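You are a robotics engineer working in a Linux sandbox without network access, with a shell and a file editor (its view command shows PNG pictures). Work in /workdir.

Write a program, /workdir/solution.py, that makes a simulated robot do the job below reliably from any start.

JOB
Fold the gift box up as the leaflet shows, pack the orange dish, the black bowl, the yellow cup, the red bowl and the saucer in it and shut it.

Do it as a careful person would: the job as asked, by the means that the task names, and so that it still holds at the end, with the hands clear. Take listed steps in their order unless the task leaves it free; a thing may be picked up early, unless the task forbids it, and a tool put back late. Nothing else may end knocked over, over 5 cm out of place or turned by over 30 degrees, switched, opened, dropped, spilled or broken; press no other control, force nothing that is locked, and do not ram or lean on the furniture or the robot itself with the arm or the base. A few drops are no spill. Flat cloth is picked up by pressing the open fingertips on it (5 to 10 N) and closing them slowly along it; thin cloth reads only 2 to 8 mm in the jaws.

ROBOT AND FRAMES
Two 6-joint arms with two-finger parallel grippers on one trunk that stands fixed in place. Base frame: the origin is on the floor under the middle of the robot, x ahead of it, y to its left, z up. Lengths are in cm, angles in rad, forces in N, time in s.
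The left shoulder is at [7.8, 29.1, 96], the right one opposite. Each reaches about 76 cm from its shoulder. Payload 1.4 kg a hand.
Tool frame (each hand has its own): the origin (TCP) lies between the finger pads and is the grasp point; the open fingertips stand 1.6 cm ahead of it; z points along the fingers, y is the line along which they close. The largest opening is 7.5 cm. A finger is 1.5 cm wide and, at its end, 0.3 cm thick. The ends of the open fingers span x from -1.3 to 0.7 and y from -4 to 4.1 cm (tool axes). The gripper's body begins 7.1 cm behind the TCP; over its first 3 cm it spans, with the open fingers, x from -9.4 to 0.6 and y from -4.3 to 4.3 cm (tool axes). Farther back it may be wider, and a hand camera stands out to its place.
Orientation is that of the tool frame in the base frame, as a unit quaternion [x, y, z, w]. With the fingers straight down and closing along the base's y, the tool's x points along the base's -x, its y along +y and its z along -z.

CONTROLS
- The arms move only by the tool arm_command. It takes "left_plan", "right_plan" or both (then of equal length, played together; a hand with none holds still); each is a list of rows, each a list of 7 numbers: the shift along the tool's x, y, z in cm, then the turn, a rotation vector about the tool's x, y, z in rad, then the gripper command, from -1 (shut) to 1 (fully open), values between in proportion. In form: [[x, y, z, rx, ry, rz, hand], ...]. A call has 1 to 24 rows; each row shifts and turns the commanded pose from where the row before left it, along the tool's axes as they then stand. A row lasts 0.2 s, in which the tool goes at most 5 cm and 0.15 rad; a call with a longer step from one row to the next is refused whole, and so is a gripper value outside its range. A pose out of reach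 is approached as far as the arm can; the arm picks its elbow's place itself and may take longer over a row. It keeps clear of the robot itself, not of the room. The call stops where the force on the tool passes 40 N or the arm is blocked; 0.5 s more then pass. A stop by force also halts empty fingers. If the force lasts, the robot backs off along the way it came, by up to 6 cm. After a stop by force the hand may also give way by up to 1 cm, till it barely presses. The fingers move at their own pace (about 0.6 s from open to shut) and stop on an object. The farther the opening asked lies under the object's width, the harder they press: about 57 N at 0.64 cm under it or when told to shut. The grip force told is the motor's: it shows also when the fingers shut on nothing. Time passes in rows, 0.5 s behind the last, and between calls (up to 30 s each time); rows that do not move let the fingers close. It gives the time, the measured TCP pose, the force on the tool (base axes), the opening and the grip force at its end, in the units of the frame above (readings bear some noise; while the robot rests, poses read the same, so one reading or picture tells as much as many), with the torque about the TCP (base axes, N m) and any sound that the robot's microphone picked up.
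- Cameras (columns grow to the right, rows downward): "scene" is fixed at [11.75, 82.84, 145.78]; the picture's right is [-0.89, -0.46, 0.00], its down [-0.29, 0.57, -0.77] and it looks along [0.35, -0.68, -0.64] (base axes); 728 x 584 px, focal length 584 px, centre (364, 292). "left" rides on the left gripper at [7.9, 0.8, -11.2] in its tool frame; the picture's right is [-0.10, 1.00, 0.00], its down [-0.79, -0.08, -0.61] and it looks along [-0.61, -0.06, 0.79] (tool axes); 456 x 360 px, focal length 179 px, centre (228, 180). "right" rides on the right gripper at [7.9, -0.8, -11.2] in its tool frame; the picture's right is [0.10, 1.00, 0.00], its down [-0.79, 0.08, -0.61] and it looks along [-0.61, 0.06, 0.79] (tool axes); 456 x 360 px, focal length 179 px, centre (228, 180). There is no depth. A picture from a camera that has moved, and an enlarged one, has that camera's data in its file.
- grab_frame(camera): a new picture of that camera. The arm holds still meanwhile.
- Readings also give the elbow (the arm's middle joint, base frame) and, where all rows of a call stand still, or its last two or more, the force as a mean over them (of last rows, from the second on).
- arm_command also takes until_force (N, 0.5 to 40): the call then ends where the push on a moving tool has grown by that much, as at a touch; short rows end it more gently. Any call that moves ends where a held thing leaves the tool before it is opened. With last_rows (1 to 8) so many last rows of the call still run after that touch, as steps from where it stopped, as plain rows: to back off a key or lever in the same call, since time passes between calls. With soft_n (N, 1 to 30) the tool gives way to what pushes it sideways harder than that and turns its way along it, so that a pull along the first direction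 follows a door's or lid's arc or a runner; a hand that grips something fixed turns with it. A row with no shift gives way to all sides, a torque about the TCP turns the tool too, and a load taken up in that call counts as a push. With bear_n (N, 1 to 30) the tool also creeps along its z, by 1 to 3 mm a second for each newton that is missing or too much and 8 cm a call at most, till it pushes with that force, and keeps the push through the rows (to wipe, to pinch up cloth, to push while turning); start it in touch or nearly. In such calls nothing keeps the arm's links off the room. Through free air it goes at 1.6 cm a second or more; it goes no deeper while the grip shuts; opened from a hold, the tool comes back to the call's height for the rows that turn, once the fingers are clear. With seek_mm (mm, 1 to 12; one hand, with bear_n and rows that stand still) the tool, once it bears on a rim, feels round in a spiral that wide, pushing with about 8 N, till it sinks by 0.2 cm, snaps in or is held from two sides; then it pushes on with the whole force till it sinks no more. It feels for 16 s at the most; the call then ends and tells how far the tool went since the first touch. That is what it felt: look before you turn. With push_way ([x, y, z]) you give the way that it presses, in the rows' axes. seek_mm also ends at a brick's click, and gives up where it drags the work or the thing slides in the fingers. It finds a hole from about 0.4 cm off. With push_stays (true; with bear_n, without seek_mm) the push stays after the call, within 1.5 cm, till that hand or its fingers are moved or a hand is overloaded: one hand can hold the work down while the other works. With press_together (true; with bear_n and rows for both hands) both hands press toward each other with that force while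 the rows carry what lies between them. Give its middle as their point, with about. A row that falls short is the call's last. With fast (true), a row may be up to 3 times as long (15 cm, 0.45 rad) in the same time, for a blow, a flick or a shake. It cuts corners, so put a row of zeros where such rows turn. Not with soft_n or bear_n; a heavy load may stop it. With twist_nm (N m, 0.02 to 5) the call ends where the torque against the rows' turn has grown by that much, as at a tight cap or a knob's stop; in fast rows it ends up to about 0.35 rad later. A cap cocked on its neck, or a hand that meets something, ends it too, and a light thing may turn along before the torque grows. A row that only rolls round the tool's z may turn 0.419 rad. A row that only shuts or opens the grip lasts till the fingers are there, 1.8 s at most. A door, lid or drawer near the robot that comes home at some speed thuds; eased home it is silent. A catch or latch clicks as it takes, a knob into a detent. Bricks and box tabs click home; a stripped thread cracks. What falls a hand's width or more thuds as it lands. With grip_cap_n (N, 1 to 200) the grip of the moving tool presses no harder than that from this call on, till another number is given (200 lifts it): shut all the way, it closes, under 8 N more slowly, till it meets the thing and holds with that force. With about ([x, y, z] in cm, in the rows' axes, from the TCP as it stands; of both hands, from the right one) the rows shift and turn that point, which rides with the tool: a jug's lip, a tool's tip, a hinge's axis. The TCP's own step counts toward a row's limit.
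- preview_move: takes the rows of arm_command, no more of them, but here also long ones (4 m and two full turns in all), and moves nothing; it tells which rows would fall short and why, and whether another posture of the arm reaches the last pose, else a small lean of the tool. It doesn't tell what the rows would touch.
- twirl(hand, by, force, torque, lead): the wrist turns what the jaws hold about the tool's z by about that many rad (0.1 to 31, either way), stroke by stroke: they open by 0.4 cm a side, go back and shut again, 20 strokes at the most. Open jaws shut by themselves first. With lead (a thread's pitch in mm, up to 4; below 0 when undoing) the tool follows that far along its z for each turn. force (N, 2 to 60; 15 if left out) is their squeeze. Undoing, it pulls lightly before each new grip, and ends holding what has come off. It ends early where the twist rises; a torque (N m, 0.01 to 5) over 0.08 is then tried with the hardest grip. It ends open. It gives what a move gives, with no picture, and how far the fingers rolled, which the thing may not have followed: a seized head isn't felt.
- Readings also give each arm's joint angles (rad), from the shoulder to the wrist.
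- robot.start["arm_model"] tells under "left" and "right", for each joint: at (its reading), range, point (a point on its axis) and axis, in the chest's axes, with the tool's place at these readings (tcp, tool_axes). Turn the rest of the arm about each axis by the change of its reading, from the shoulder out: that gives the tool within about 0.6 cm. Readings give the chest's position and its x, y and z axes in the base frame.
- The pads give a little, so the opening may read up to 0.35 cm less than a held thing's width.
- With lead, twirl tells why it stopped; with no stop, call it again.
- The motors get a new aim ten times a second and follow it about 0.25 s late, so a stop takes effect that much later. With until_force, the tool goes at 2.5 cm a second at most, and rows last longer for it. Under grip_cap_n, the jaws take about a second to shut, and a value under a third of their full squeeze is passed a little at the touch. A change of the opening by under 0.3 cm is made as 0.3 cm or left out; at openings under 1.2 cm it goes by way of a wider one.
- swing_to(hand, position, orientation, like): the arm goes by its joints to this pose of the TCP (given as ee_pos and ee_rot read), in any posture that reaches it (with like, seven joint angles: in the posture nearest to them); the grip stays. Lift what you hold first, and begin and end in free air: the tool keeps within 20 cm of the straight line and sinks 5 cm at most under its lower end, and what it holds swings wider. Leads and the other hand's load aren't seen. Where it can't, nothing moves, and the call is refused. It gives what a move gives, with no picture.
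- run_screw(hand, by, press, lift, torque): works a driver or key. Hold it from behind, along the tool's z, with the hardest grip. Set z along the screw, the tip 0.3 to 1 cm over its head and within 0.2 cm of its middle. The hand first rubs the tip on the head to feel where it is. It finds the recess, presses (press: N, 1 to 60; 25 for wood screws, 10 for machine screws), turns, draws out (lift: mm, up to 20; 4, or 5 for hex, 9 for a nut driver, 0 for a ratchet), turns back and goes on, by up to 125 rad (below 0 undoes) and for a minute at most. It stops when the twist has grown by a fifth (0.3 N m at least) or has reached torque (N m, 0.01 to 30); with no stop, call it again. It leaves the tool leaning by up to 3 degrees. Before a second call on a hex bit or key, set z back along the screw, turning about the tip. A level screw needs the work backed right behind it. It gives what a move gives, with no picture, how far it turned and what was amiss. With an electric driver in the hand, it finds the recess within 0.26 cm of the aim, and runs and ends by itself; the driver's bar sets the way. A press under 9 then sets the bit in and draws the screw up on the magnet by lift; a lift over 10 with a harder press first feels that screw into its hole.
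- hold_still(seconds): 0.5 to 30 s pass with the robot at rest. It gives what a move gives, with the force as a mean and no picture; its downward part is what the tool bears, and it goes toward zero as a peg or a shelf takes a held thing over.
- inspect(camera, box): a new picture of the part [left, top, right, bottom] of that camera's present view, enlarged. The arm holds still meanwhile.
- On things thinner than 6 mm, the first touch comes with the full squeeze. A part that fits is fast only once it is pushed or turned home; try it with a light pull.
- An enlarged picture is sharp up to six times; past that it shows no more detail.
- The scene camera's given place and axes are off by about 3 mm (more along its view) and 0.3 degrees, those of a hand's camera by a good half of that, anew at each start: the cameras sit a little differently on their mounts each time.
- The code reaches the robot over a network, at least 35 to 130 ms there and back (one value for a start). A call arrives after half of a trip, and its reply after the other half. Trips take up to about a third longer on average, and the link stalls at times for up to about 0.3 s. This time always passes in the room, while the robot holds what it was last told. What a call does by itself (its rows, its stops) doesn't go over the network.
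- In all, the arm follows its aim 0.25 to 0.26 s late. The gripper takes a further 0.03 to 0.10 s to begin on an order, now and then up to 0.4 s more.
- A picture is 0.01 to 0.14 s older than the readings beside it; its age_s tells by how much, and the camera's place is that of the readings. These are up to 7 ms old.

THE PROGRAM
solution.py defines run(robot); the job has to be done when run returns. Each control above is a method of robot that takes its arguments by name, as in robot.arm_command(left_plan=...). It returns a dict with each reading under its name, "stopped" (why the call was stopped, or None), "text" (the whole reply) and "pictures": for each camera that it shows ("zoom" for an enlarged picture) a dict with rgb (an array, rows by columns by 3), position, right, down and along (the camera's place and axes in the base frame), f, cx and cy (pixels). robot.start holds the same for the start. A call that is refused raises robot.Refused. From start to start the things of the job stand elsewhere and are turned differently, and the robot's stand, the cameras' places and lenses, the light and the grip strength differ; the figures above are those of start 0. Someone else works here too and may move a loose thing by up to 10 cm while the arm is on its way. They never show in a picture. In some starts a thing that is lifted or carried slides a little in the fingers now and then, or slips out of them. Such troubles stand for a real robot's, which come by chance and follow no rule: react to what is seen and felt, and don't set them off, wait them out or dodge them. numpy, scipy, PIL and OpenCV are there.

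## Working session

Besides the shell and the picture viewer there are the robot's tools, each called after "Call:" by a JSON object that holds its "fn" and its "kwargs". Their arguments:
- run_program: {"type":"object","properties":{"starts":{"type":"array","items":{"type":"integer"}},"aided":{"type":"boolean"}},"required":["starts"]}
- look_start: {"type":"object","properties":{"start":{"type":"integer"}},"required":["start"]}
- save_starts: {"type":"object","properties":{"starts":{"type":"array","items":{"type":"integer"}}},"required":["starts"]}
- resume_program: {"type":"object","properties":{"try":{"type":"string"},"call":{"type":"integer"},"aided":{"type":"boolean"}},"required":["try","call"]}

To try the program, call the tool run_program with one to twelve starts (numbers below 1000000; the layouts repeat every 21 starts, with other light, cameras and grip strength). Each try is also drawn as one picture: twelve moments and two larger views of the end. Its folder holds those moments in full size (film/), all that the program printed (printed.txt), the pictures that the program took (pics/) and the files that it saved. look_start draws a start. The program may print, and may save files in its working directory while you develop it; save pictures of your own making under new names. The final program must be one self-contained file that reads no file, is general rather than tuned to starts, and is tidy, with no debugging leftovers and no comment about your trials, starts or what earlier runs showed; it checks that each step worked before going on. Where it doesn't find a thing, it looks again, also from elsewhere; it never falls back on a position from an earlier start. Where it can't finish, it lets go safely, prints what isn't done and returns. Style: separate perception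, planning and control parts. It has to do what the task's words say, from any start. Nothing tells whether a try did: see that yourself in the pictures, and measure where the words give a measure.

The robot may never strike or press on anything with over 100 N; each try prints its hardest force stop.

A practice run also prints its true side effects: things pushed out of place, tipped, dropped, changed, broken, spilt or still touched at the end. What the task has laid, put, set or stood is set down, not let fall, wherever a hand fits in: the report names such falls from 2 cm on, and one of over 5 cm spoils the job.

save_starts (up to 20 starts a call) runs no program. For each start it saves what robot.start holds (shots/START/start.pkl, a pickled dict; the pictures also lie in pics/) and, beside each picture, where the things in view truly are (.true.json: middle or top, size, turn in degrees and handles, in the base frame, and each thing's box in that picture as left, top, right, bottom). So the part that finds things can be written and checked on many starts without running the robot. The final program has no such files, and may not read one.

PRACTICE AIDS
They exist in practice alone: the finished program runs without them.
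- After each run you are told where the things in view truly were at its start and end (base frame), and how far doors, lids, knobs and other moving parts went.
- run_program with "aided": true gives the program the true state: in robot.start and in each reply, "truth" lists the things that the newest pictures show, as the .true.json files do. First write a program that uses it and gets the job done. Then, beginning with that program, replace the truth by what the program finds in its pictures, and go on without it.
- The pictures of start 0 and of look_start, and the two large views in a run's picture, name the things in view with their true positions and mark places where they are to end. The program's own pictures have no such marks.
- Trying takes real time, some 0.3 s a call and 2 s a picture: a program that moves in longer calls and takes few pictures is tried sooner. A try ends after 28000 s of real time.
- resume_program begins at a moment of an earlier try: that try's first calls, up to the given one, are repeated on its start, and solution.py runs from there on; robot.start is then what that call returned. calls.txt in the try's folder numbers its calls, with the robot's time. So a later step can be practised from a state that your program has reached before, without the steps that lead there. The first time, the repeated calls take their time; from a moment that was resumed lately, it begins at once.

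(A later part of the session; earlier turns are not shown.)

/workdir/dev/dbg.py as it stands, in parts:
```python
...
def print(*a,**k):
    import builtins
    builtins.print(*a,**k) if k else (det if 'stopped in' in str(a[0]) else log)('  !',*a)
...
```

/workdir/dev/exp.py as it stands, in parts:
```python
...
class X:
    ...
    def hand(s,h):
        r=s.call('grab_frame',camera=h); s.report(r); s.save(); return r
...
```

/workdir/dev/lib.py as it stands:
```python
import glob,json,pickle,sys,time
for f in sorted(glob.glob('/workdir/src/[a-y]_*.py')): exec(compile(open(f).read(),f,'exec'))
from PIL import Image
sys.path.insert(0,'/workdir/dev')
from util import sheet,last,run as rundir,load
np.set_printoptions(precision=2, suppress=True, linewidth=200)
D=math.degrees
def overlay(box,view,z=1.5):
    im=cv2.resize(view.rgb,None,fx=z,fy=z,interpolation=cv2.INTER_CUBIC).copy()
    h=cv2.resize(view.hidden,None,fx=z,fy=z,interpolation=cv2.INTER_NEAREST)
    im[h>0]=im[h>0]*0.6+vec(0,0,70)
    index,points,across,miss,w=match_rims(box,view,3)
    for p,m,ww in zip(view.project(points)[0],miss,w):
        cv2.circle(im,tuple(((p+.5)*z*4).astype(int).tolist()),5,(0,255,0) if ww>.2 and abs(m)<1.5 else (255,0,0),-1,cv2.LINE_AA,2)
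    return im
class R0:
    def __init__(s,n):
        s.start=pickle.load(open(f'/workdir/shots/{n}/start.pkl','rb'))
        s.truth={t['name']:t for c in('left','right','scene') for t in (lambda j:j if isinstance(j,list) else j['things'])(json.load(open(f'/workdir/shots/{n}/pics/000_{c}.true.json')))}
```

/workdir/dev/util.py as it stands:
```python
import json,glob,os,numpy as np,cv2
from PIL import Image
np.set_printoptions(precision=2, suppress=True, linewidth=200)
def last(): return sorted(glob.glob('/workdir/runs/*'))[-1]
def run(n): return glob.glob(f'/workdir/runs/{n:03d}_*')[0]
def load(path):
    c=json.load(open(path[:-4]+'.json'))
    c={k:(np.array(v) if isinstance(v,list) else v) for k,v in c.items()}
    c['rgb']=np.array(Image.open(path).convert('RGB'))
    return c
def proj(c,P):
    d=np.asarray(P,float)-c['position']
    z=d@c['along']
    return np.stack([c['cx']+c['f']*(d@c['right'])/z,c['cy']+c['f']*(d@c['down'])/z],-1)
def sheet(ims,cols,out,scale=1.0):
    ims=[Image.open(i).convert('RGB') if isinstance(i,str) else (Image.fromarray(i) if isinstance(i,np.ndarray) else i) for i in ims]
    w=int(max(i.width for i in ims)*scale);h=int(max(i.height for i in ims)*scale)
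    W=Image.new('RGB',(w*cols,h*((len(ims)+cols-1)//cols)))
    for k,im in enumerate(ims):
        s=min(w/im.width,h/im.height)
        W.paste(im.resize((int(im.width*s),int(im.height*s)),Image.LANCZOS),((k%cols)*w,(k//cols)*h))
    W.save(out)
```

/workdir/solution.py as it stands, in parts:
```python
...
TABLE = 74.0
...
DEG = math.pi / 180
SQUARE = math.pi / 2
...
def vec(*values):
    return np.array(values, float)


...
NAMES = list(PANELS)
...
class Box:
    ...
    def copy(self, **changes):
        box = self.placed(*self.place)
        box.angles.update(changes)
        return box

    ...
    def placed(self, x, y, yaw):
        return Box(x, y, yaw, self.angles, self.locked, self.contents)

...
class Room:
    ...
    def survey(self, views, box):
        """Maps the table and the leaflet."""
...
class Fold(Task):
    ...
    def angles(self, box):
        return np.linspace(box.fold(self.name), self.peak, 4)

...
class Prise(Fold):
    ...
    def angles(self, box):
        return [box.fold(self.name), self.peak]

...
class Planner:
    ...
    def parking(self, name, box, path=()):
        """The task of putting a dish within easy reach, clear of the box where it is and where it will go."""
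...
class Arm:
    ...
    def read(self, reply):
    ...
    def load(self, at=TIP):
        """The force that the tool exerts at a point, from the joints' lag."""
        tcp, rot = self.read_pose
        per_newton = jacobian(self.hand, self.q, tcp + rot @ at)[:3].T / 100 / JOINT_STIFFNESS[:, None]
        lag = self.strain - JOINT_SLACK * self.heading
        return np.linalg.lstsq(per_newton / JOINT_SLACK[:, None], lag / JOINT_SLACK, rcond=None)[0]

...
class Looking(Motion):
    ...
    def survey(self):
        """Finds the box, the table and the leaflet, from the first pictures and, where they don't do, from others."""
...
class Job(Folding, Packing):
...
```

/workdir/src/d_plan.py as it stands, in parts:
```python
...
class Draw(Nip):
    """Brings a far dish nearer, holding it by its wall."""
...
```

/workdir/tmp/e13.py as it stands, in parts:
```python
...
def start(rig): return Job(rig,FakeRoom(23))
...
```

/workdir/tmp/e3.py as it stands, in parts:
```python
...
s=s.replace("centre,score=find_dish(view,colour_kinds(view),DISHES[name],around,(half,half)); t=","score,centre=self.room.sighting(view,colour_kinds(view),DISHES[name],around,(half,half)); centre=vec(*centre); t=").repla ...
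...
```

View /workdir/tmp/end90.png

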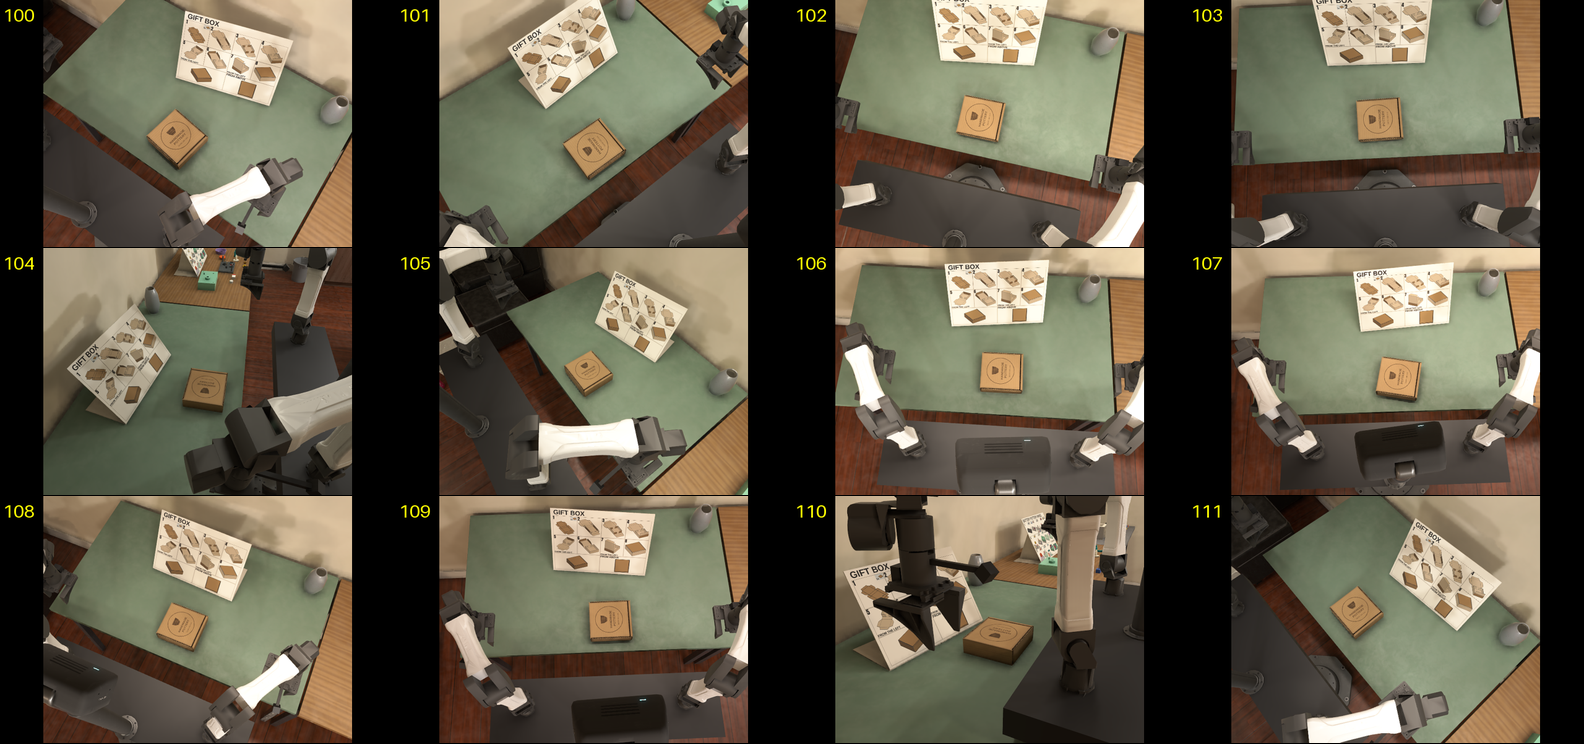

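```bash
cd /workdir && cat > tmp/insheet.py <<'E'
import sys,glob,json,re
sys.path.insert(0,'/workdir/dev')
from util import *
from PIL import ImageDraw
n=int(sys.argv[1])
ims=[]
for d in sorted(glob.glob(f'/workdir/runs/{n:03d}_*'),key=lambda d:int(d.split('start')[1])):
    ps=sorted(glob.glob(d+'/pics/*.png'),key=lambda p:int(os.path.basename(p).split('_')[0]))
    p=[p for p in ps[:-1] if p.endswith('right.png')][-1]
    im=Image.open(p).convert('RGB')
    ImageDraw.Draw(im).text((5,5),d.split('start')[1]+' '+os.path.basename(p)[:-4],fill=(255,255,0),font_size=20)
    ims.append(im)
sheet(ims,4,f'/workdir/tmp/in{n}.png',0.95)
E
python3 tmp/insheet.py 90
```

```text
(no output)
```

View /workdir/tmp/in90.png

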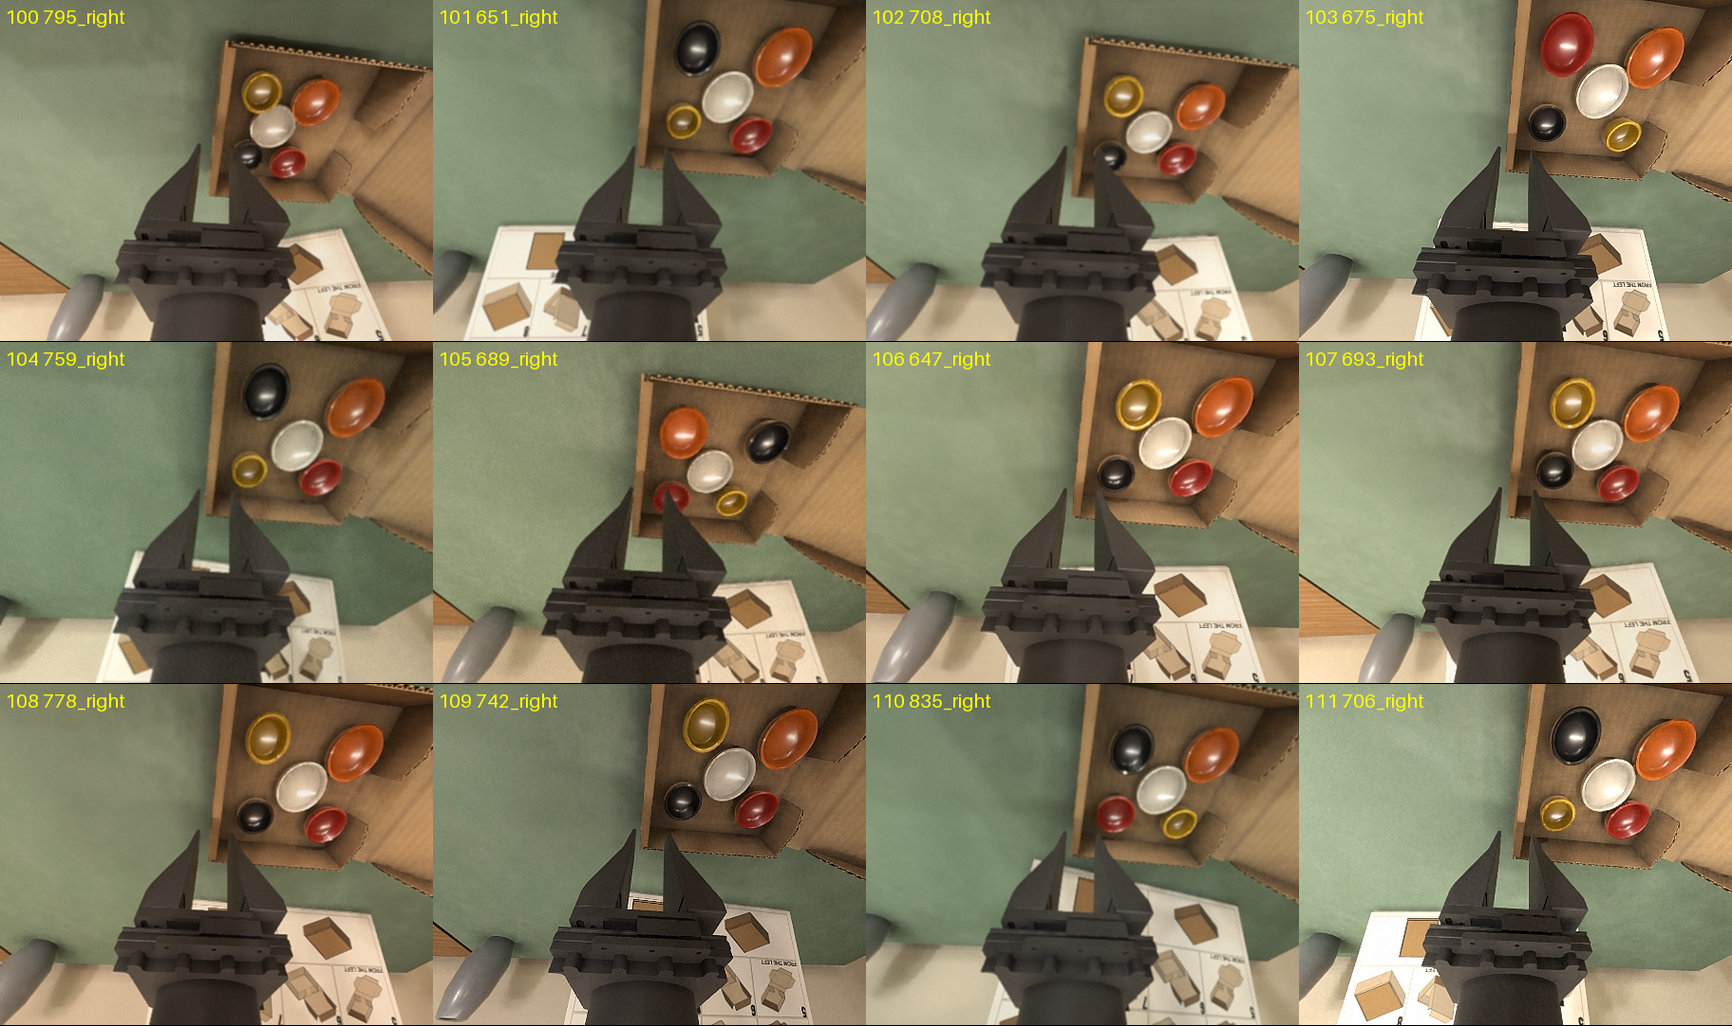

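```bash
cd /workdir && cp solution.py solution_090.py && mv solution_090.py tmp/ && cat tmp/ld.py && cat dev/dbg.py && cat dev/mk.sh dev/mk2.sh tmp/full.py && ls shots | head -80 | tr '\n' ' '
```

```text
exec(open('/workdir/dev/off.py').read())
import zlib,types
_m=sys.modules.setdefault('sol',types.ModuleType('sol'))
for _k,_v in list(globals().items()):
    if isinstance(_v,type): setattr(_m,_k,_v)
def mark(run,start,n): return pickle.loads(zlib.decompress(open(f'/workdir/runs/{run:03d}_start{start}/s{n}.pkl','rb').read()))
Belief.guesses=[]; Belief.rumours=[]; Job.guesses=[]

import pickle, traceback, base64, time, json, zlib, sys, types
np.set_printoptions(precision=2, suppress=True, linewidth=200)
LOG=open('log.txt','w'); DET=open('detail.txt','w')
def det(*a): print(*a,file=DET,flush=True)
def log(*a): print(*a,file=LOG,flush=True); det(*a)
D=math.degrees; RAD=math.radians
def overlay(box,view):
    z=2 if view.rgb.shape[1]<500 else 1.25
    im=cv2.resize(view.rgb,None,fx=z,fy=z,interpolation=cv2.INTER_CUBIC).copy()
    index,points,across,miss,w=match_rims(box,view,3)
    for p,m,ww in zip(view.project(points)[0],miss,w):
        cv2.circle(im,tuple(((p+.5)*z*4).astype(int).tolist()),5,(0,255,0) if ww>.2 and abs(m)<1.5*(1 if z==2 else 2) else (255,0,0),-1,cv2.LINE_AA,2)
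    return im
class Spy:
    def __init__(s,robot,n): s.r=robot; s.n=n; s.start=robot.start; s.Refused=robot.Refused; s.truth={}; s.fresh={}; s.t=0; s.upd(robot.start)
    def upd(s,r):
        if r.get('truth'):
            s.fresh={t['name']:t for t in r['truth']}; s.truth.update(s.fresh)
        s.t=r.get('t',s.t)
    def __getattr__(s,name):
        def f(**k):
            s.n+=1
            r=getattr(s.r,name)(**k); s.upd(r)
            if r.get('stopped'): (det if 'left the tool' in r['stopped'] else log)('  ',s.n,'STOP',r['stopped'][11:62])
            for l in r['text'].split('\n'):
                if any(w in l for w in('click','heard','short','thud')) and name!='preview_move': log('  ',s.n,'TXT',l.replace('out of reach, approached as far as the arm can','SHORT')[:130])
            return r
        return f
def tname(n): return 'gift box '+n.replace('near','left').replace('far','right').replace('wing','lid wing').replace('flap','lid flap')
def short(n): return 'Fw' if n=='far wing' else ''.join(w[0] for w in n.split()) if ' ' in n else n
def state_line(rig,names=None,truth=None):
    b=rig.box; T=truth or rig.robot.fresh; t=T.get('gift box'); out=[]
    for n in NAMES[1:]:
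        now=T.get(tname(n),{}).get('now'); a=D(b.angles[n])
        if (names is None and abs(a)>3 and not 83<a<93) or n in (names or ()) or (now is not None and abs(now-a)>(5 if names is None else 7) and n not in('wall top','inner wall')):
            out.append(f"{short(n)} {a:.0f}"+(f"±{D(rig.belief.spread(n)):.0f}" if rig.belief.spread(n)>.04 else '')+(f"/{now:.0f}" if now is not None else ''))
    return f"{b.x:.0f},{b.y:.0f},{D(b.yaw):.0f}"+(f"(e{math.hypot(t['centre'][0]-b.x,t['centre'][1]-b.y):.1f})"+(f" tilt{t['tilt']}" if t['tilt']>2 else '') if t else '')+' '+' '.join(out)
def show(rig,hand,goal):
    a=rig.arms[hand]; b=rig.box; at=goal.at
    det(f"   {rig.robot.n} {hand[0]} at",b.local(a.point(at)).round(1),'goal',b.local(goal.point).round(1),'drot',np.degrees(b.rot.T@rotvec_of(a.pose()[1]@goal.rot.T)).round(),'F',(b.rot.T@a.load(at)).round(),'o',a.opening,a.squeeze,rig.devs[hand].split(']')[1])
def freeze(job):
    r=job.rig.robot; job.rig.robot=None; pic=job.rig.scene_picture; job.rig.scene_picture={**pic,'rgb':np.zeros_like(pic['rgb'])}
    try: return pickle.dumps((r.n,r.truth,job))
    finally: job.rig.robot=r; job.rig.scene_picture=pic
_m=sys.modules.setdefault('sol',types.ModuleType('sol'))
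for _k,_v in list(globals().items()):
    if isinstance(_v,type) and _v.__module__==Job.__module__: setattr(_m,_k,_v)
for _k,_v in vars(_m).items():
    if isinstance(_v,type): _v.__module__='sol'
def mark(job,tag=''):
    open(f's{job.rig.robot.n}.pkl','wb').write(zlib.compress(freeze(job)))
    if tag: log('MARK',job.rig.robot.n,tag)
def tfold(rig,n): return RAD(rig.robot.truth[tname(n)]['now'])
_update=Belief.update
def update(self,view,*a,**k):
    rig=JOB.rig; before=(self.mean.copy(),self.cov.copy()); ok=_update(self,view,*a,**k); f=self.last_fit
    d={k:v for k,v in vars(view).items() if k not in('log','rgb')}
    open(f'v{rig.robot.n:04d}.pkl','wb').write(zlib.compress(pickle.dumps((before,d,cv2.imencode('.png',view.rgb)[1],rig.robot.fresh,self.mean,self.locked,self.contents))))
    det(f" {rig.robot.n} {'look' if ok else 'NOFIT'} {'scene' if view.rgb.shape[1]>500 else 'hand'} sh{f.share:.2f}/{f.matched}/{f.surprise:.0f}",state_line(rig))
    if not ok: NOFIT.append(rig.robot.n)
    cv2.imwrite(f'o{rig.robot.n:04d}.jpg',overlay(rig.box,view)[...,::-1],[1,85])
    return ok
NOFIT=[]
Belief.update=update
_spot=Packing.spot_dish
def spot(self,hand,name,around,half,least=0.2):
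    view=self.rig.view(hand); score,centre=self.room.sighting(view,colour_kinds(view),DISHES[name],around,(half,half)); centre=vec(*centre); t=self.rig.robot.fresh.get(name)
    det(f' {self.rig.robot.n} spot {name} {score:.2f}',centre.round(1),t and (t['centre'],t.get('tilt')))
    im=cv2.resize(view.rgb,None,fx=2,fy=2,interpolation=cv2.INTER_CUBIC)
    for p in view.project(centre+DISHES[name].points)[0]: cv2.circle(im,tuple(((p+.5)*8).astype(int).tolist()),5,(0,255,0),-1,cv2.LINE_AA,2)
    cv2.imwrite(f'o{self.rig.robot.n:04d}.jpg',im[...,::-1],[1,85])
    return centre if score>least+0.02*half else None
Packing.spot_dish=spot
_move=Rig.move
def move(self,goals,speed=10.0,free=False,**k):
    _move(self,goals,speed,free,**k)
    if not free:
        for h in goals: show(self,h,goals[h][-1])
Rig.move=move
_play=Rig.play
def play(self,plans,**k):
    n0=self.robot.n; ends={h:self.arms[h].aim_pose for h in plans}
    def dev(h,pose): a=self.arms[h]; return f"{h[0]} dev {(pose[0]-a.read_pose[0]).round(1)} {np.linalg.norm(pose[0]-a.read_pose[0]):.1f} {np.linalg.norm(rotvec_of(pose[1]@a.read_pose[1].T)):.2f} W{np.linalg.norm(a.wrench[:3]):.0f}"
    try: _play(self,plans,**k)
    except Setback as e:
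        if 'stopped in row' in str(e) and 'left the' not in str(e):
            row=int(str(e).split()[3])+24*(self.robot.n-n0-1)
            for h,rows in plans.items():
                t,R=ends[h]
                for r in rows[row:][::-1]: R=R@turn(r[3:6]).T; t=t-R@vec(*r[:3])
                log('     ',dev(h,(t,R)),row,len(rows))
        raise
    self.devs={h:dev(h,ends[h]) for h in plans}
Rig.play=play
def print(*a,**k):
    import builtins
    builtins.print(*a,**k) if k else (det if 'stopped in' in str(a[0]) else log)('  !',*a)
_carry_out=Job.carry_out
def carry_out(self,task):
    r=self.rig.robot; mark(self); w=task.way; n,t=r.n,r.t; NOFIT.clear()
    head=f"{n} {type(task).__name__} {short(task.name)} {w.hand[0]}({','.join(f'{x:.1f}' for x in w.style if np.ndim(x)==0)})"
    det('##',head,task.holder and task.holder.style)
    try: _carry_out(self,task)
    finally:
        extra=''
        if task.name in DISHES:
            c=self.room.dishes.get(task.name); T=r.truth.get(task.name)
            extra=f" at {self.belief.contents.get(task.name) if c is None else self.box.local(c).round(1)} want {np.round(getattr(task,'spot',w.style[0])[:2],1)}"+(f" true {self.box.local(T['centre']).round(1)} tilt {T.get('tilt')}" if T else '')
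        if isinstance(task,(Drag,Slide)): extra=f"want {(task.path[-1]*vec(1,1,57.3)).round()} yaw/{r.fresh.get('gift box',{}).get('yaw')}"
        names=FRONT if isinstance(task,Roll) else ['back wall','lid'] if isinstance(task,(Lift,Push,Press)) else [task.name]
        log(head,f'{r.t-t:.0f}s',state_line(self.rig,names),extra,f'nofit{sorted(set(NOFIT))}' if NOFIT else '')
Job.carry_out=carry_out
def peek(job,tag,hand,names=('front wall','wall top','inner wall'),cams=('scene',)):
    f={}
    for c in (*cams,hand): job.rig.call('grab_frame',camera=c); f.update(job.rig.robot.fresh)
    a=job.arms[hand]; b=job.box; t=f.get('gift box',{})
    log(f"  {job.rig.robot.n} t{job.rig.robot.t:.0f} {tag}",' '.join(f"{short(n)} {f[tname(n)]['now']:.0f}" for n in names if tname(n) in f),t.get('centre'),t.get('yaw'),t.get('tilt'),f"S{a.squeeze:.0f} o{a.opening:.2f}",b.local(a.point(a.goal.at)).round(1),b.local(a.goal.point).round(1),(b.rot.T@a.load(a.goal.at)).round())
def main(job): job.work()
def run(robot):
    global JOB
    t0=time.time()
    try:
        if STATE:
            n,truth,JOB=min((pickle.loads(zlib.decompress(base64.b64decode(x))) for x in ([STATE] if isinstance(STATE,str) else STATE)),key=lambda m:sum(np.abs(a.read_pose[0]-robot.start[h+'_ee_pos']).sum() for h,a in m[2].arms.items())); JOB.rig.robot=Spy(robot,n); JOB.rig.robot.truth=truth
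            for a in JOB.arms.values():
                if hasattr(a,'sag'): a.aim=a.aim-a.sag; a.aim_pose=forward(a.hand,a.aim); del a.sag
        else:
            JOB=Job(Spy(robot,0)); JOB.survey(); log('begin',state_line(JOB.rig),list(JOB.room.dishes))
        main(JOB)
    except Exception: log(traceback.format_exc()[-500:])
    log(f'end {JOB.rig.robot.n} t{JOB.rig.robot.t:.0f} wall {time.time()-t0:.0f}')
_learn=Arm.note_free
def learn(self):
    lag=self.aim-self.q-JOINT_SLACK*self.heading
    if abs(lag).max()>0.025: det(f'  {JOB.rig.robot.n} RESYNC',self.hand[0],(lag*1000).round())
    _learn(self)
Arm.note_free=learn
Belief.guesses=[]; Belief.rumours=[]; Job.guesses=[]
#!/bin/bash
# usage: mk.sh body.py [run call]
cd /workdir
cat src/[a-y]_*.py dev/dbg.py > solution.py
if [ -n "$2" ]; then echo "STATE='$(base64 -w0 runs/$(printf %03d $2)_*$4/s$3.pkl)'" >> solution.py; else echo "STATE=None" >> solution.py; fi
cat $1 >> solution.py
python3 -m py_compile solution.py
#!/bin/bash
# usage: mk2.sh body.py run:start:call ...
cd /workdir
cat src/[a-y]_*.py dev/dbg.py > solution.py
body=$1; shift
echo "STATE=[" >> solution.py
for a in "$@"; do IFS=: read r s c <<< "$a"; echo "'$(base64 -w0 runs/$(printf %03d $r)_start$s/s$c.pkl)'," >> solution.py; done
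echo "]" >> solution.py
cat $body >> solution.py
python3 -m py_compile solution.py; ls -la solution.py
def main(job):
    orig=Job.step
    def step(self):
        if self.rig.robot.n>1050: raise SystemError
        return orig(self)
    Job.step=step
    job.work()
0 1 10 11 12 13 14 15 16 17 18 19 2 20 21 22 23 24 25 26 27 28 29 3 30 31 32 33 34 35 36 37 38 39 4 40 41 42 43 44 45 46 47 48 49 5 50 51 52 53 54 55 56 57 58 59 6 7 8 9 
```

Call:
{"fn": "save_starts", "kwargs": {"starts": [100]}}

```text
shots/100: start.pkl, pics/000_scene.true.json, pics/000_right.true.json, pics/000_left.true.json
```

```bash
cd /workdir && cat dev/off.py | head -30; ls runs | grep -E 'start(16|37|58)$'; ls runs/090_start100/film; awk '$2>600 && $2<900' runs/090_start100/calls.txt | awk '{printf "%s:%s:%s ",$1,$2,substr($4,1,3)}'; for d in $(ls -d runs/*_start{16,37,58} 2>/dev/null | tail -4); do echo $d; grep -E "Par|Dra|Sli|!" $d/log.txt | head -20; done
```

```text
exec(open('/workdir/dev/lib.py').read())
RAD=math.radians
def st(b,**k):
    for n,v in k.items():
        for name in NAMES:
            if (''.join(w[0] for w in name.split()) if ' ' in name else name)==n: b=b.folded(name,RAD(v))
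    return b
def sty(w): return w and (w.hand,[x if isinstance(x,str) else round(float(x),2) for x in w.style if np.ndim(x)==0],w.holder and (np.round(w.holder.style[0],1),np.degrees(w.holder.style[1]).round(),round(D(w.holder.style[2]))))
def fmap(pl,op,b,places):
    best={h:np.full(len(places.rows),-9.) for h in HANDS}
    for w in pl.ways(op,b):
        m=pl.way_margin(w,places); ok=np.flatnonzero(m>np.maximum(0,best[w.hand]))
        if len(ok):
            sub=Places(places.rows[ok])
            for g in w.goals:
                for q in sub.postures(w.hand,g): m[ok]=np.minimum(m[ok],platform_margin(arm_balls(w.hand,q,g.opening)))
        best[w.hand]=np.maximum(best[w.hand],m)
    return best
XS=np.arange(32,55,3); YS=np.arange(12,-25,-4); YAWS=(-30,-15,0,15,30)
def showmaps(pl,ops):
    places=Places([(x,y,RAD(a)) for x in XS for a in YAWS for y in YS])
    maps=[]
    for op,b in ops:
        m=fmap(pl,op,b,places); maps.append((f'{type(op).__name__} {op.name} {D(op.peak):.0f}',m))
    return maps
def pr(tag,l,r=None):
    print(tag)
    ch=np.where(l>.3,np.where(r>.3,'B','L'),np.where(r>.3,'R',np.where(np.maximum(l,r)>0,'+','.'))) if r is not None else l
    for x,row in zip(XS,ch.reshape(len(XS),len(YAWS),-1)): print(x,' '.join(''.join(c) for c in row))
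import types,zlib
022_start16
023_start16
024_start16
025_start16
026_start16
029_start16
033_start16
034_start16
069_start16
086_start37
087_start37
00_0s.png
01_81s.png
02_133s.png
03_218s.png
04_312s.png
05_460s.png
06_616s.png
07_900s.png
08_1052s.png
09_1301s.png
10_1522s.png
11_1797s.png
248:603.7:arm 249:604.6:arm 250:609.2:hol 251:613.8:arm 252:615.8:arm 253:615.9:gra 254:616.1:ins 255:620.3:arm 256:620.3:gra 257:622.7:arm 258:625.1:arm 259:628.8:arm 260:628.8:gra 261:630.5:arm 262:635.9:arm 263:636.7:arm 264:638.0:arm 265:639.4:arm 266:644.0:hol 267:648.4:arm 268:650.4:arm 269:650.4:gra 270:650.6:ins 271:653.6:arm 272:653.6:gra 273:655.0:arm 274:657.5:arm 275:660.4:arm 276:660.4:gra 277:661.7:arm 278:667.3:arm 279:669.2:arm 280:673.8:hol 281:677.6:arm 282:680.0:arm 283:680.1:gra 284:686.8:arm 285:686.8:gra 286:688.7:arm 287:689.5:arm 288:692.0:arm 289:694.2:arm 290:694.3:gra 291:696.5:arm 292:697.5:arm 293:698.2:arm 294:699.0:arm 295:700.4:arm 296:701.9:arm 297:703.5:arm 298:704.7:arm 299:706.1:arm 300:707.5:arm 301:708.8:arm 302:710.0:arm 303:711.1:arm 304:712.1:arm 305:717.7:hol 306:721.5:arm 307:723.7:arm 308:723.8:gra 309:730.7:arm 310:730.8:gra 311:732.1:arm 312:732.9:arm 313:735.3:arm 314:738.5:arm 315:738.6:gra 316:740.2:arm 317:745.8:arm 318:750.3:arm 319:751.5:arm 320:752.6:arm 321:755.1:arm 322:756.5:arm 323:758.5:arm 324:761.7:arm 325:763.5:arm 326:765.1:arm 327:766.9:arm 328:769.3:arm 329:770.5:arm 330:773.3:arm 331:774.9:arm 332:777.5:arm 333:779.3:arm 334:781.7:arm 335:781.8:gra 336:786.6:arm 337:790.3:arm 338:790.3:gra 339:792.7:arm 340:793.5:arm 341:798.4:arm 342:801.0:arm 343:801.1:gra 344:806.9:arm 345:812.2:arm 346:812.2:gra 347:814.6:arm 348:816.4:arm 349:818.0:arm 350:820.2:arm 351:824.9:arm 352:829.1:arm 353:829.2:gra 354:832.4:arm 355:832.5:gra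 356:834.6:arm 357:835.4:arm 358:837.2:arm 359:838.8:arm 360:840.9:arm 361:845.2:arm 362:847.8:arm 363:852.0:arm 364:852.0:gra 365:860.5:arm 366:866.0:arm 367:866.9:arm 368:867.0:gra 369:868.3:arm 370:869.1:arm 371:869.1:gra 372:871.7:arm 373:871.7:gra 374:873.1:arm 375:875.8:arm 376:877.4:arm 377:882.9:arm 378:884.1:arm 379:885.2:arm 380:886.0:arm 381:888.6:arm 382:891.6:arm 383:894.0:arm 384:894.1:gra runs/034_start16
runs/069_start16
runs/086_start37
70 Drag box r(2.1) 33s 39,-12,-15(e0.2)  want [ 38. -12. -20.] yaw/-15.0 
  ! park the red bowl: the red bowl isn't where it was
134 Park rb r(0.0,0.7) 12s 35,-10,-19(e0.3)   at None want [ 18.8 -42.4] true [-16.  12.   1.] tilt 0 
  ! park the red bowl: the red bowl isn't where it was
141 Park rb r(0.0,0.7) 16s 35,-10,-19(e0.3)   at None want [ 18.8 -42.3] true [-16.1  12.1   1. ] tilt 0 
  ! park the red bowl: the red bowl isn't where it was
149 Park rb r(0.0,0.7) 16s 35,-10,-19(e0.3)   at None want [ 18.8 -42.3] true [-16.2  12.1   1. ] tilt 0 
  ! park the red bowl: the red bowl isn't where it was
157 Park rb r(0.0,0.7) 16s 35,-10,-19(e0.3)   at None want [ 18.7 -42.2] true [-16.2  12.1   1. ] tilt 0 
  ! park the red bowl: the red bowl isn't where it was
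165 Park rb r(0.0,0.7) 16s 35,-10,-19(e0.3)   at None want [ 18.7 -42.2] true [-16.2  12.1   1. ] tilt 0 
  ! park the red bowl: the red bowl isn't where it was
173 Park rb r(0.3,0.7) 16s 35,-10,-19(e0.3)   at None want [ 18.7 -42.2] true [-16.2  12.1   1. ] tilt 0 
  ! park the red bowl: the red bowl isn't where it was
181 Park rb r(0.0,0.7) 16s 35,-10,-19(e0.3)   at None want [ 18.7 -42.2] true [-16.2  12.1   1. ] tilt 0 
  ! park the red bowl: the red bowl isn't where it was
189 Park rb r(0.0,0.7) 16s 35,-10,-19(e0.3)   at None want [ 18.7 -42.2] true [-16.2  12.1   1. ] tilt 0 
  ! park the red bowl: the red bowl isn't where it was
197 Park rb r(0.3,0.7) 17s 35,-10,-19(e0.3)   at None want [ 18.7 -42.2] true [-16.2  12.1   1. ] tilt 0 
  ! park the red bowl: the red bowl isn't where it was
runs/087_start37
51 Drag box r(2.1) 32s 39,-12,-14(e0.3)  want [ 38. -12. -20.] yaw/-14.0 
141 Drag box r(2.1) 32s 40,-5,6(e0.2)  want [41. -4. 10.] yaw/6.0 
369 Slide box r(3.1) 23s 47,-8,30(e0.1)  want [47. -8. 30.] yaw/30.0 
412 Slide box r(3.1) 25s 38,4,0(e0.1)  want [38.  4.  0.] yaw/0.0 
452 Park saucer l(0.0,0.0) 31s 37,5,-1(e0.2)   at [ 5.2 45.5  0. ] want [ 5.3 45.5] true [ 5.4 45.4  0.8] tilt 0 
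  ! pack the orange dish: the orange dish can't be seen from close by
  ! pack the orange dish: the orange dish isn't where it was
521 Slide box r(3.1) 21s 41,0,0(e0.1)  want [41.  0.  0.] yaw/0.0 
```

```bash
cd /workdir && cat dev/lib.py | head -40; cat > tmp/cm.py <<'E'
import pickle,sys,time
src=open('/workdir/solution.py').read()
exec(src)
np.set_printoptions(precision=2,suppress=True,linewidth=200)
class R:
    Refused=KeyError
    def __init__(s,n): s.start=pickle.load(open(f'/workdir/shots/{n}/start.pkl','rb'))
job=Job(R(100)); job.survey()
print(job.box.place,job.room.dishes)
b=job.box.copy()
for n in NAMES[1:]:
    if n not in('lid','back wall','flap','near wing','far wing'): b.angles[n]=SQUARE
b.locked=True
pl=job.planner
for place in [(39,-12,-14),(40,-5,6),(35,-10,-19),(38,-4,0),(41,-8,10),(35,-4,10)]:
    box=b.placed(place[0],place[1],place[2]*DEG)
    print(place)
    for x in (21,22,23,24,25,26,28):
        row=[]
        for y in (0,3,6.7,10,15):
            job.room.dishes['red bowl']=vec(x,y,TABLE)
            try:
                t=pl.parking('red bowl',box); row.append(type(t).__name__[0]+t.way.hand[0]+f'{np.degrees(t.taken.style[2]):3.0f}')
            except Setback: row.append('-----')
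        print(' ',x,*row)
E
time python3 tmp/cm.py
```

```text
import glob,json,pickle,sys,time
for f in sorted(glob.glob('/workdir/src/[a-y]_*.py')): exec(compile(open(f).read(),f,'exec'))
from PIL import Image
sys.path.insert(0,'/workdir/dev')
from util import sheet,last,run as rundir,load
np.set_printoptions(precision=2, suppress=True, linewidth=200)
D=math.degrees
def overlay(box,view,z=1.5):
    im=cv2.resize(view.rgb,None,fx=z,fy=z,interpolation=cv2.INTER_CUBIC).copy()
    h=cv2.resize(view.hidden,None,fx=z,fy=z,interpolation=cv2.INTER_NEAREST)
    im[h>0]=im[h>0]*0.6+vec(0,0,70)
    index,points,across,miss,w=match_rims(box,view,3)
    for p,m,ww in zip(view.project(points)[0],miss,w):
        cv2.circle(im,tuple(((p+.5)*z*4).astype(int).tolist()),5,(0,255,0) if ww>.2 and abs(m)<1.5 else (255,0,0),-1,cv2.LINE_AA,2)
    return im
class R0:
    def __init__(s,n):
        s.start=pickle.load(open(f'/workdir/shots/{n}/start.pkl','rb'))
        s.truth={t['name']:t for c in('left','right','scene') for t in (lambda j:j if isinstance(j,list) else j['things'])(json.load(open(f'/workdir/shots/{n}/pics/000_{c}.true.json')))}
[ 41.96 -15.01  -0.07] {'orange dish': array([ 28.52, -40.61,  74.  ]), 'black bowl': array([ 37.05, -46.98,  74.  ]), 'yellow cup': array([ 53.49, -39.06,  74.  ]), 'red bowl': array([24.01,  6.11, 74.  ]), 'saucer': array([55.89, 26.91, 74.  ])}
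(39, -12, -14)
  21 Dr 40 Dl 40 Dr 40 Dr 40 Dr 40
  22 Dl 56 Dl 40 Dr 40 Dr 40 Dr 40
  23 Pl 40 Pl 40 Pl 40 Pr 40 Pr 40
  24 Pr  0 Pl  0 Pl  0 Pl  0 Pl  0
  25 Pr  0 Pr  0 Pl  0 Pl  0 Pl  0
  26 Pr  0 Pr  0 Pl  0 Pl  0 Pl  0
  28 Pr  0 Pr  0 Pl  0 Pl  0 Pl  0
(40, -5, 6)
  21 ----- ----- Dl 48 Dr 40 Dr 40
  22 ----- ----- Dl 40 Dl 40 Dr 40
  23 Pl 40 Pl 40 Pl 40 Pl 40 Pr 40
  24 Pl  0 Pr -8 Pl -8 Pl -8 Pl -8
  25 Pl  0 Pr  0 Pr  0 Pl  0 Pl  0
  26 Pl  0 Pr  0 Pr  0 Pl  0 Pl  0
  28 Pl  0 Pr  0 Pr  0 Pl  0 Pl  0
(35, -10, -19)
  21 ----- Dl 56 Dl 40 Dr 40 Dr 40
  22 Dl 48 Dl 48 Pr 40 Pr 40 Pr 40
  23 Pr 40 Pl 40 Pl 40 Pr 40 Pr 40
  24 Pr 32 Pr  0 Pr  0 Pr  0 Pl  0
  25 Pr 24 Pr  0 Pr  0 Pr  0 Pl  0
  26 Pr  0 Pr  0 Pl  0 Pl  0 Pl  0
  28 Pl 32 Pr  0 Pl  0 Pl  0 Pl  0
(38, -4, 0)
  21 ----- ----- ----- Dl 40 Dr 40
  22 ----- ----- Dl 56 Dl 40 Pr 40
  23 ----- Pr 40 Pl 40 Pl 40 Pr 40
  24 Pr 24 Pr 24 Pr  0 Pr  0 Pl  0
  25 ----- Pr 24 Pr  0 Pr  0 Pl  0
  26 ----- Pr 24 Pr  0 Pr  0 Pl  0
  28 Pl  0 Pl  0 Pr  0 Pr  0 Pl  0
(41, -8, 10)
  21 Dl 48 Dl 48 Dr 40 Dr 40 Dr 40
  22 Dl 48 Dl 48 Dl 40 Pr 40 Pr 40
  23 Pl 40 Pl 40 Pl 40 Pr 40 Pr 40
  24 Pr -8 Pr -8 Pr -8 Pl -8 Pl -8
  25 Pr  0 Pr  0 Pr  0 Pr  0 Pl  0
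  26 Pr  0 Pr  0 Pl  0 Pl  0 Pl  0
  28 Pr  0 Pr  0 Pl  0 Pl  0 Pl  0
(35, -4, 10)
  21 ----- ----- Dl 40 Dl 40 Dr 40
  22 ----- ----- Pr 40 Dl 40 Pr 40
  23 ----- Pr 40 Pr 40 Pl 40 Pr 40
  24 Pl -8 Pr 32 Pr -8 Pl -8 Pl -8
  25 Pl  0 Pr 32 Pr -8 Pr  0 Pl  0
  26 Pl  0 Pl  0 Pr -8 Pr  0 Pl  0
  28 Pr 24 Pl  0 Pr -8 Pl  0 Pl  0
real	3m41.970s
user	3m37.410s
sys	0m0.747s
```

```bash
cd /workdir && python3 - <<'E'
import sys,glob
sys.path.insert(0,'dev')
from util import *
from PIL import ImageDraw
ps=sorted(glob.glob('runs/090_start100/pics/*.png'),key=lambda p:int(os.path.basename(p).split('_')[0]))
g=[l.split() for l in open('runs/090_start100/calls.txt') if 'grab' in l or 'inspect' in l]
print(len(ps),len(g))
ps=ps[-len(g):]
ims=[]
for p,c in zip(ps,g):
    if 780<float(c[1])<1060:
        im=Image.open(p).convert('RGB').resize((456,360)); ImageDraw.Draw(im).text((5,5),f'{c[0]} {c[1]} '+os.path.basename(p)[:-4],fill=(255,255,0),font_size=24); ims.append(im)
print(len(ims))
sheet(ims[:40],8,'tmp/s.png',0.52)
E
```

```text
174 171
23
```

View /workdir/tmp/s.png

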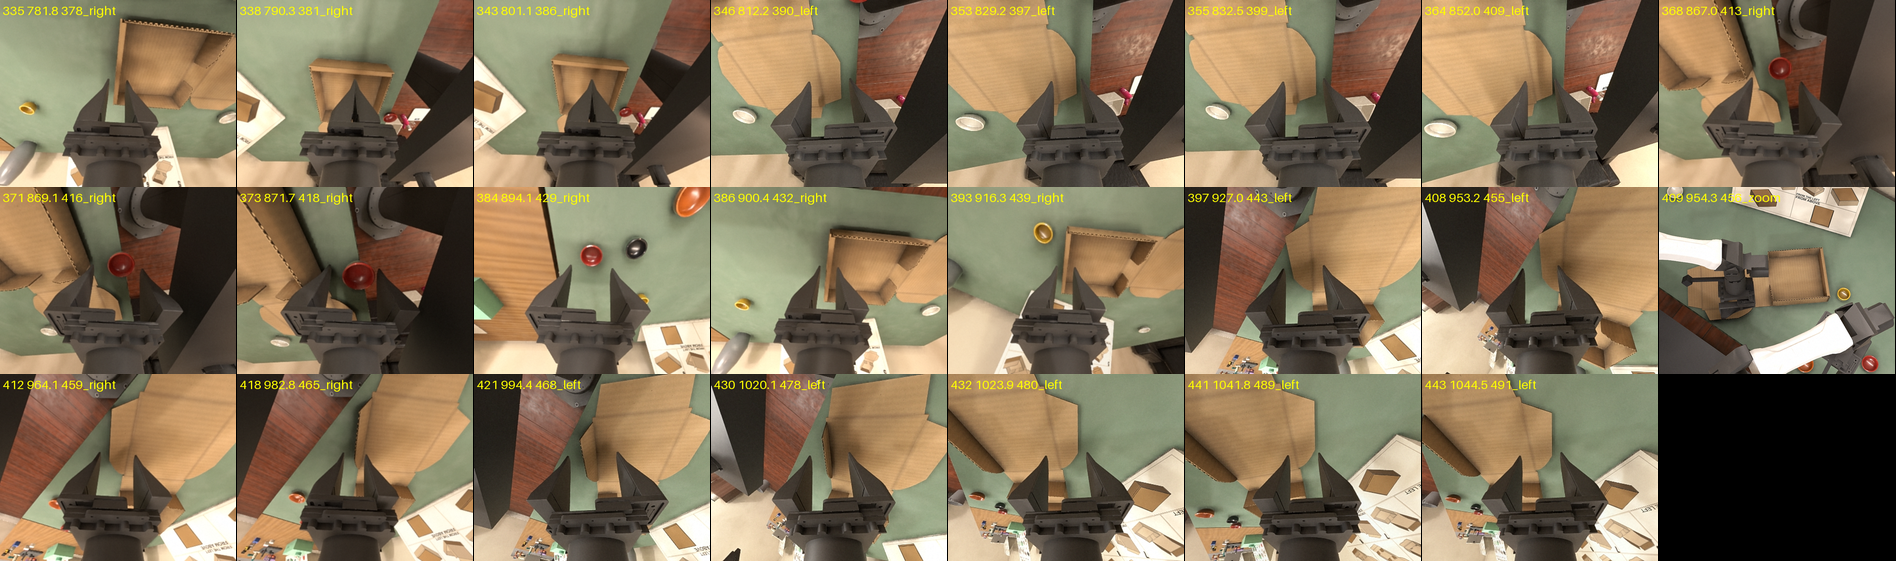

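```bash
cd /workdir && ls runs/090_start100/pics | grep scene.png | tr '\n' ' '; python3 - <<'E'
import sys,glob
sys.path.insert(0,'dev')
from util import *
from PIL import ImageDraw
ps=sorted(glob.glob('runs/090_start100/pics/*.png'),key=lambda p:int(os.path.basename(p).split('_')[0]))
g=[l.split() for l in open('runs/090_start100/calls.txt') if 'grab' in l or 'inspect' in l]
ps=ps[-len(g):]
ims=[]
sc=[k for k,p in enumerate(ps) if 'scene' in p]
print(sc)
for p,c in list(zip(ps,g))[max(0,sc[0]-4):sc[0]+20]:
    im=Image.open(p).convert('RGB').resize((456,360)); ImageDraw.Draw(im).text((5,5),f'{c[0]} {c[1]} '+os.path.basename(p)[:-4],fill=(255,255,0),font_size=24); ims.append(im)
sheet(ims[:40],8,'tmp/s.png',0.52)
E
```

```text
000_scene.png 203_scene.png 208_scene.png 222_scene.png [42, 45, 53]
```

View /workdir/tmp/s.png

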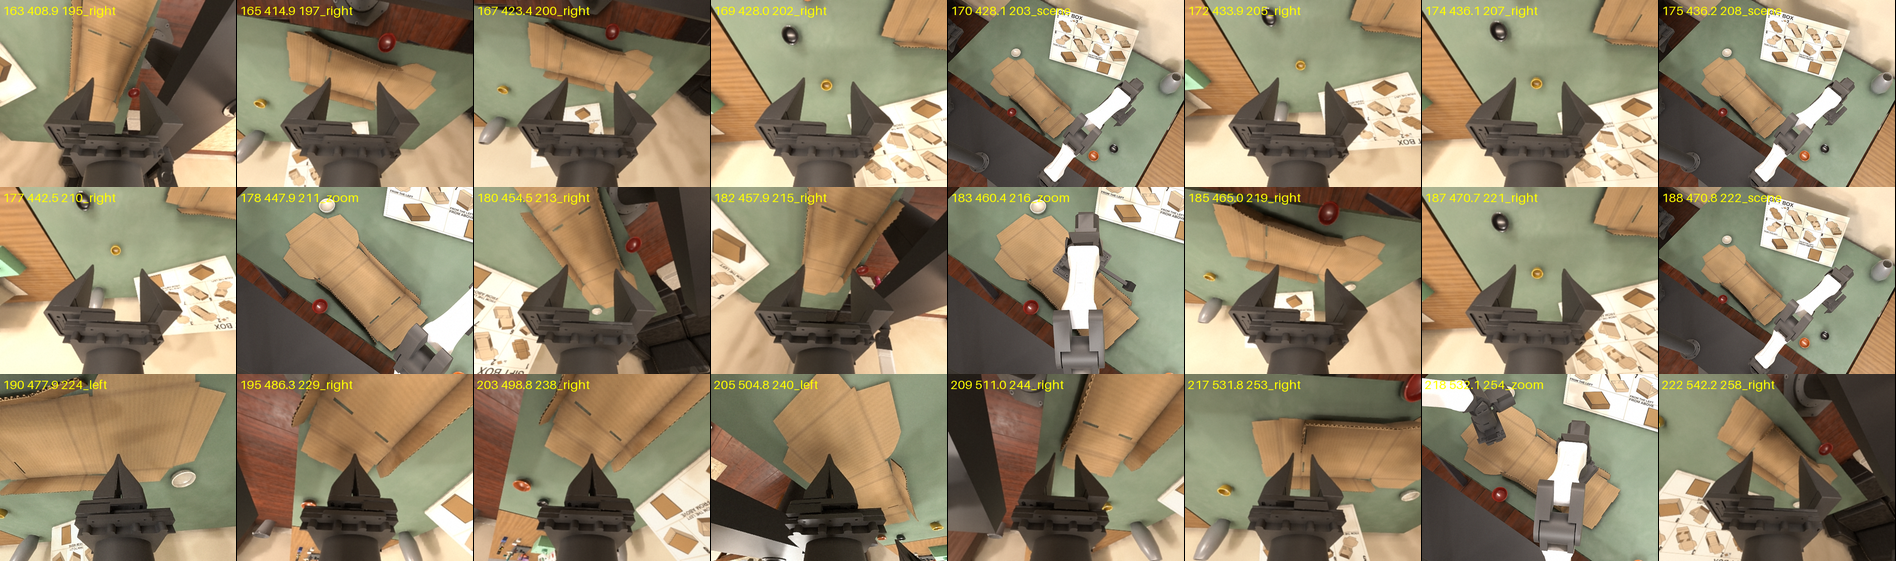

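```bash
cd /workdir && for r in 084 085 086 087 088 089; do for d in runs/${r}_*; do [ -f $d/log.txt ] && grep -A3 'STOP.*force' $d/log.txt | grep -v 'dev \[' | cut -c1-110 | awk -v d=$d '/STOP/{s=$0;next} /^[0-9]/&&s{print substr(d,6), s, "|", $1,$2,$3,$4,$6,$7,$8; s=""}'; done; done | sed 's/the force on the tool.*|/|/' ; grep -B8 -A6 '436 STOP' runs/089_start51/detail.txt | cut -c1-220
```

```text
086_start22    500 STOP row 2 (left hand): | 493 Bend Fw l(0.4,-1.0,0.0) 48,-12,30(e0.3) Fw 15/17
086_start25    325 STOP row 3 (right hand): | 295 Tuck iw r(0.0,1.0,0.0) 43,-0,-1(e0.2) fw 90/90
086_start30    21 STOP row 15 (right hand): | 12 Prise ns r(0.0,1.0,0.0,0.5) 44,-7,13(e0.2) ns 8/12
086_start32    327 STOP row 9 (left hand): | 304 Tuck iw r(1.5,1.0,0.0) 46,2,8(e0.6) fw 29/90
086_start32    393 STOP row 2 (left hand): | 383 Prise nw l(-0.4,1.0,0.2,0.8) 56,-8,30(e0.5) nw 0/1
086_start33    432 STOP row 9 (left hand): | 423 Bend Fw l(0.4,-1.0,0.0) 37,-8,9(e1.3) Fw 14/74
087_start47    88 STOP row 2 (left hand): | 82 Bend ns l(0.0,-1.0,0.2) 34,11,-18(e0.6) ns 15/15
087_start47    371 STOP row 2 (left hand): | 364 Bend nw l(-0.4,1.0,0.0) 35,12,-10(e0.8) nw 18/28
087_start47    388 STOP row 2 (left hand): | 381 Bend nw l(-0.4,-1.0,0.0) 32,12,-10(e0.8) nw 14/20
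087_start49    612 STOP row 18 (left hand): | 604 Prise Fw l(0.4,-1.0,0.0,0.6) 53,-4,39(e0.5) Fw 11/11
087_start50    448 STOP row 7 (left hand): | 438 Bend Fw l(0.4,-1.0,0.0) 53,-4,40(e1.4) Fw 13/68
087_start52    217 STOP row 2 (right hand): | 208 Flatten fs r(0.0,1.0,0.0,0.5) 38,-4,-0(e1.5) fs 51/105
087_start52    507 STOP row 2 (left hand): | 500 Bend nw l(-0.4,1.0,0.0) 40,-3,4(e1.0) nw 15±3/17
087_start52    565 STOP row 11 (left hand): | 555 Prise Fw l(0.4,-1.0,0.0,0.8) 47,-3,29(e0.3) Fw 0/11
087_start61    433 STOP row 10 (left hand): | 424 Prise Fw l(-1.4,-1.0,0.0,0.8) 49,-11,21(e0.3) Fw 0/10
087_start62    427 STOP row 2 (left hand): | 419 Prise nw l(-0.4,1.0,0.2,0.8) 50,-12,19(e0.3) nw 0/0
087_start62    483 STOP row 7 (left hand): | 475 Bend Fw l(-3.2,-1.0,0.0) 51,-12,20(e0.4) Fw 18/85
089_start51    13 STOP row 4 (right hand): | 0 Prise ns r(0.0,1.0,0.0,0.7) 44,-7,12(e0.3) ns 0/0
089_start51    436 STOP row 2 (left hand): | 429 Bend nw l(-0.4,1.0,0.0) 46,-16,10(e0.7) nw 16/20
   425 l at [-7.5 21.7  0. ] goal [-6.8 21.5  0.4] drot [ 1.  1. -0.] F [  2.   0. -19.] o 3.89 17.0  6.2 0.12 W21
   427 l at [-7.3 21.1  4.5] goal [-6.8 21.5  4.4] drot [-1.  1.  0.] F [ 1.  1. -2.] o 5.29 0.1  0.7 0.02 W4
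 428 look hand sh0.94/94/0 46,-16,10(e0.1) nw 17±4/16
 429 look scene sh0.95/135/1 46,-16,10(e0.1) nw 16/16
416 Prise nw l(-0.4,1.0,0.2,0.6) 32s 46,-16,10(e0.1) nw 16/16  
## 429 Bend nw l(-0.4,1.0,0.0) None
 431 look hand sh0.95/102/4 46,-16,10(e0.1) nw 16/16
   435 l at [-9.  21.3  0.1] goal [-9.  21.6 -0.1] drot [-0. -1. -0.] F [ -0.   0. -10.] o 5.4 1.5  3.3 0.08 W14
   436 STOP row 2 (left hand): the force on the tool passed its
      l dev [-2.8  0.6 -1.3] 3.1 0.08 W2 2 20
  ! bend the near wing: stopped in row 2 (left hand): the force on the tool passed its limit at 40 N (the readings are from after the stop); the commanded pose is now the measured one
429 Bend nw l(-0.4,1.0,0.0) 9s 46,-16,10(e0.7) nw 16/20  
 438 look hand sh0.97/120/2 48,-16,10(e0.1) nw 20±3/20
## 438 Slide box r(3.1) None
 441 look hand sh0.95/145/2 48,-16,10(e0.1) nw 20±3
```

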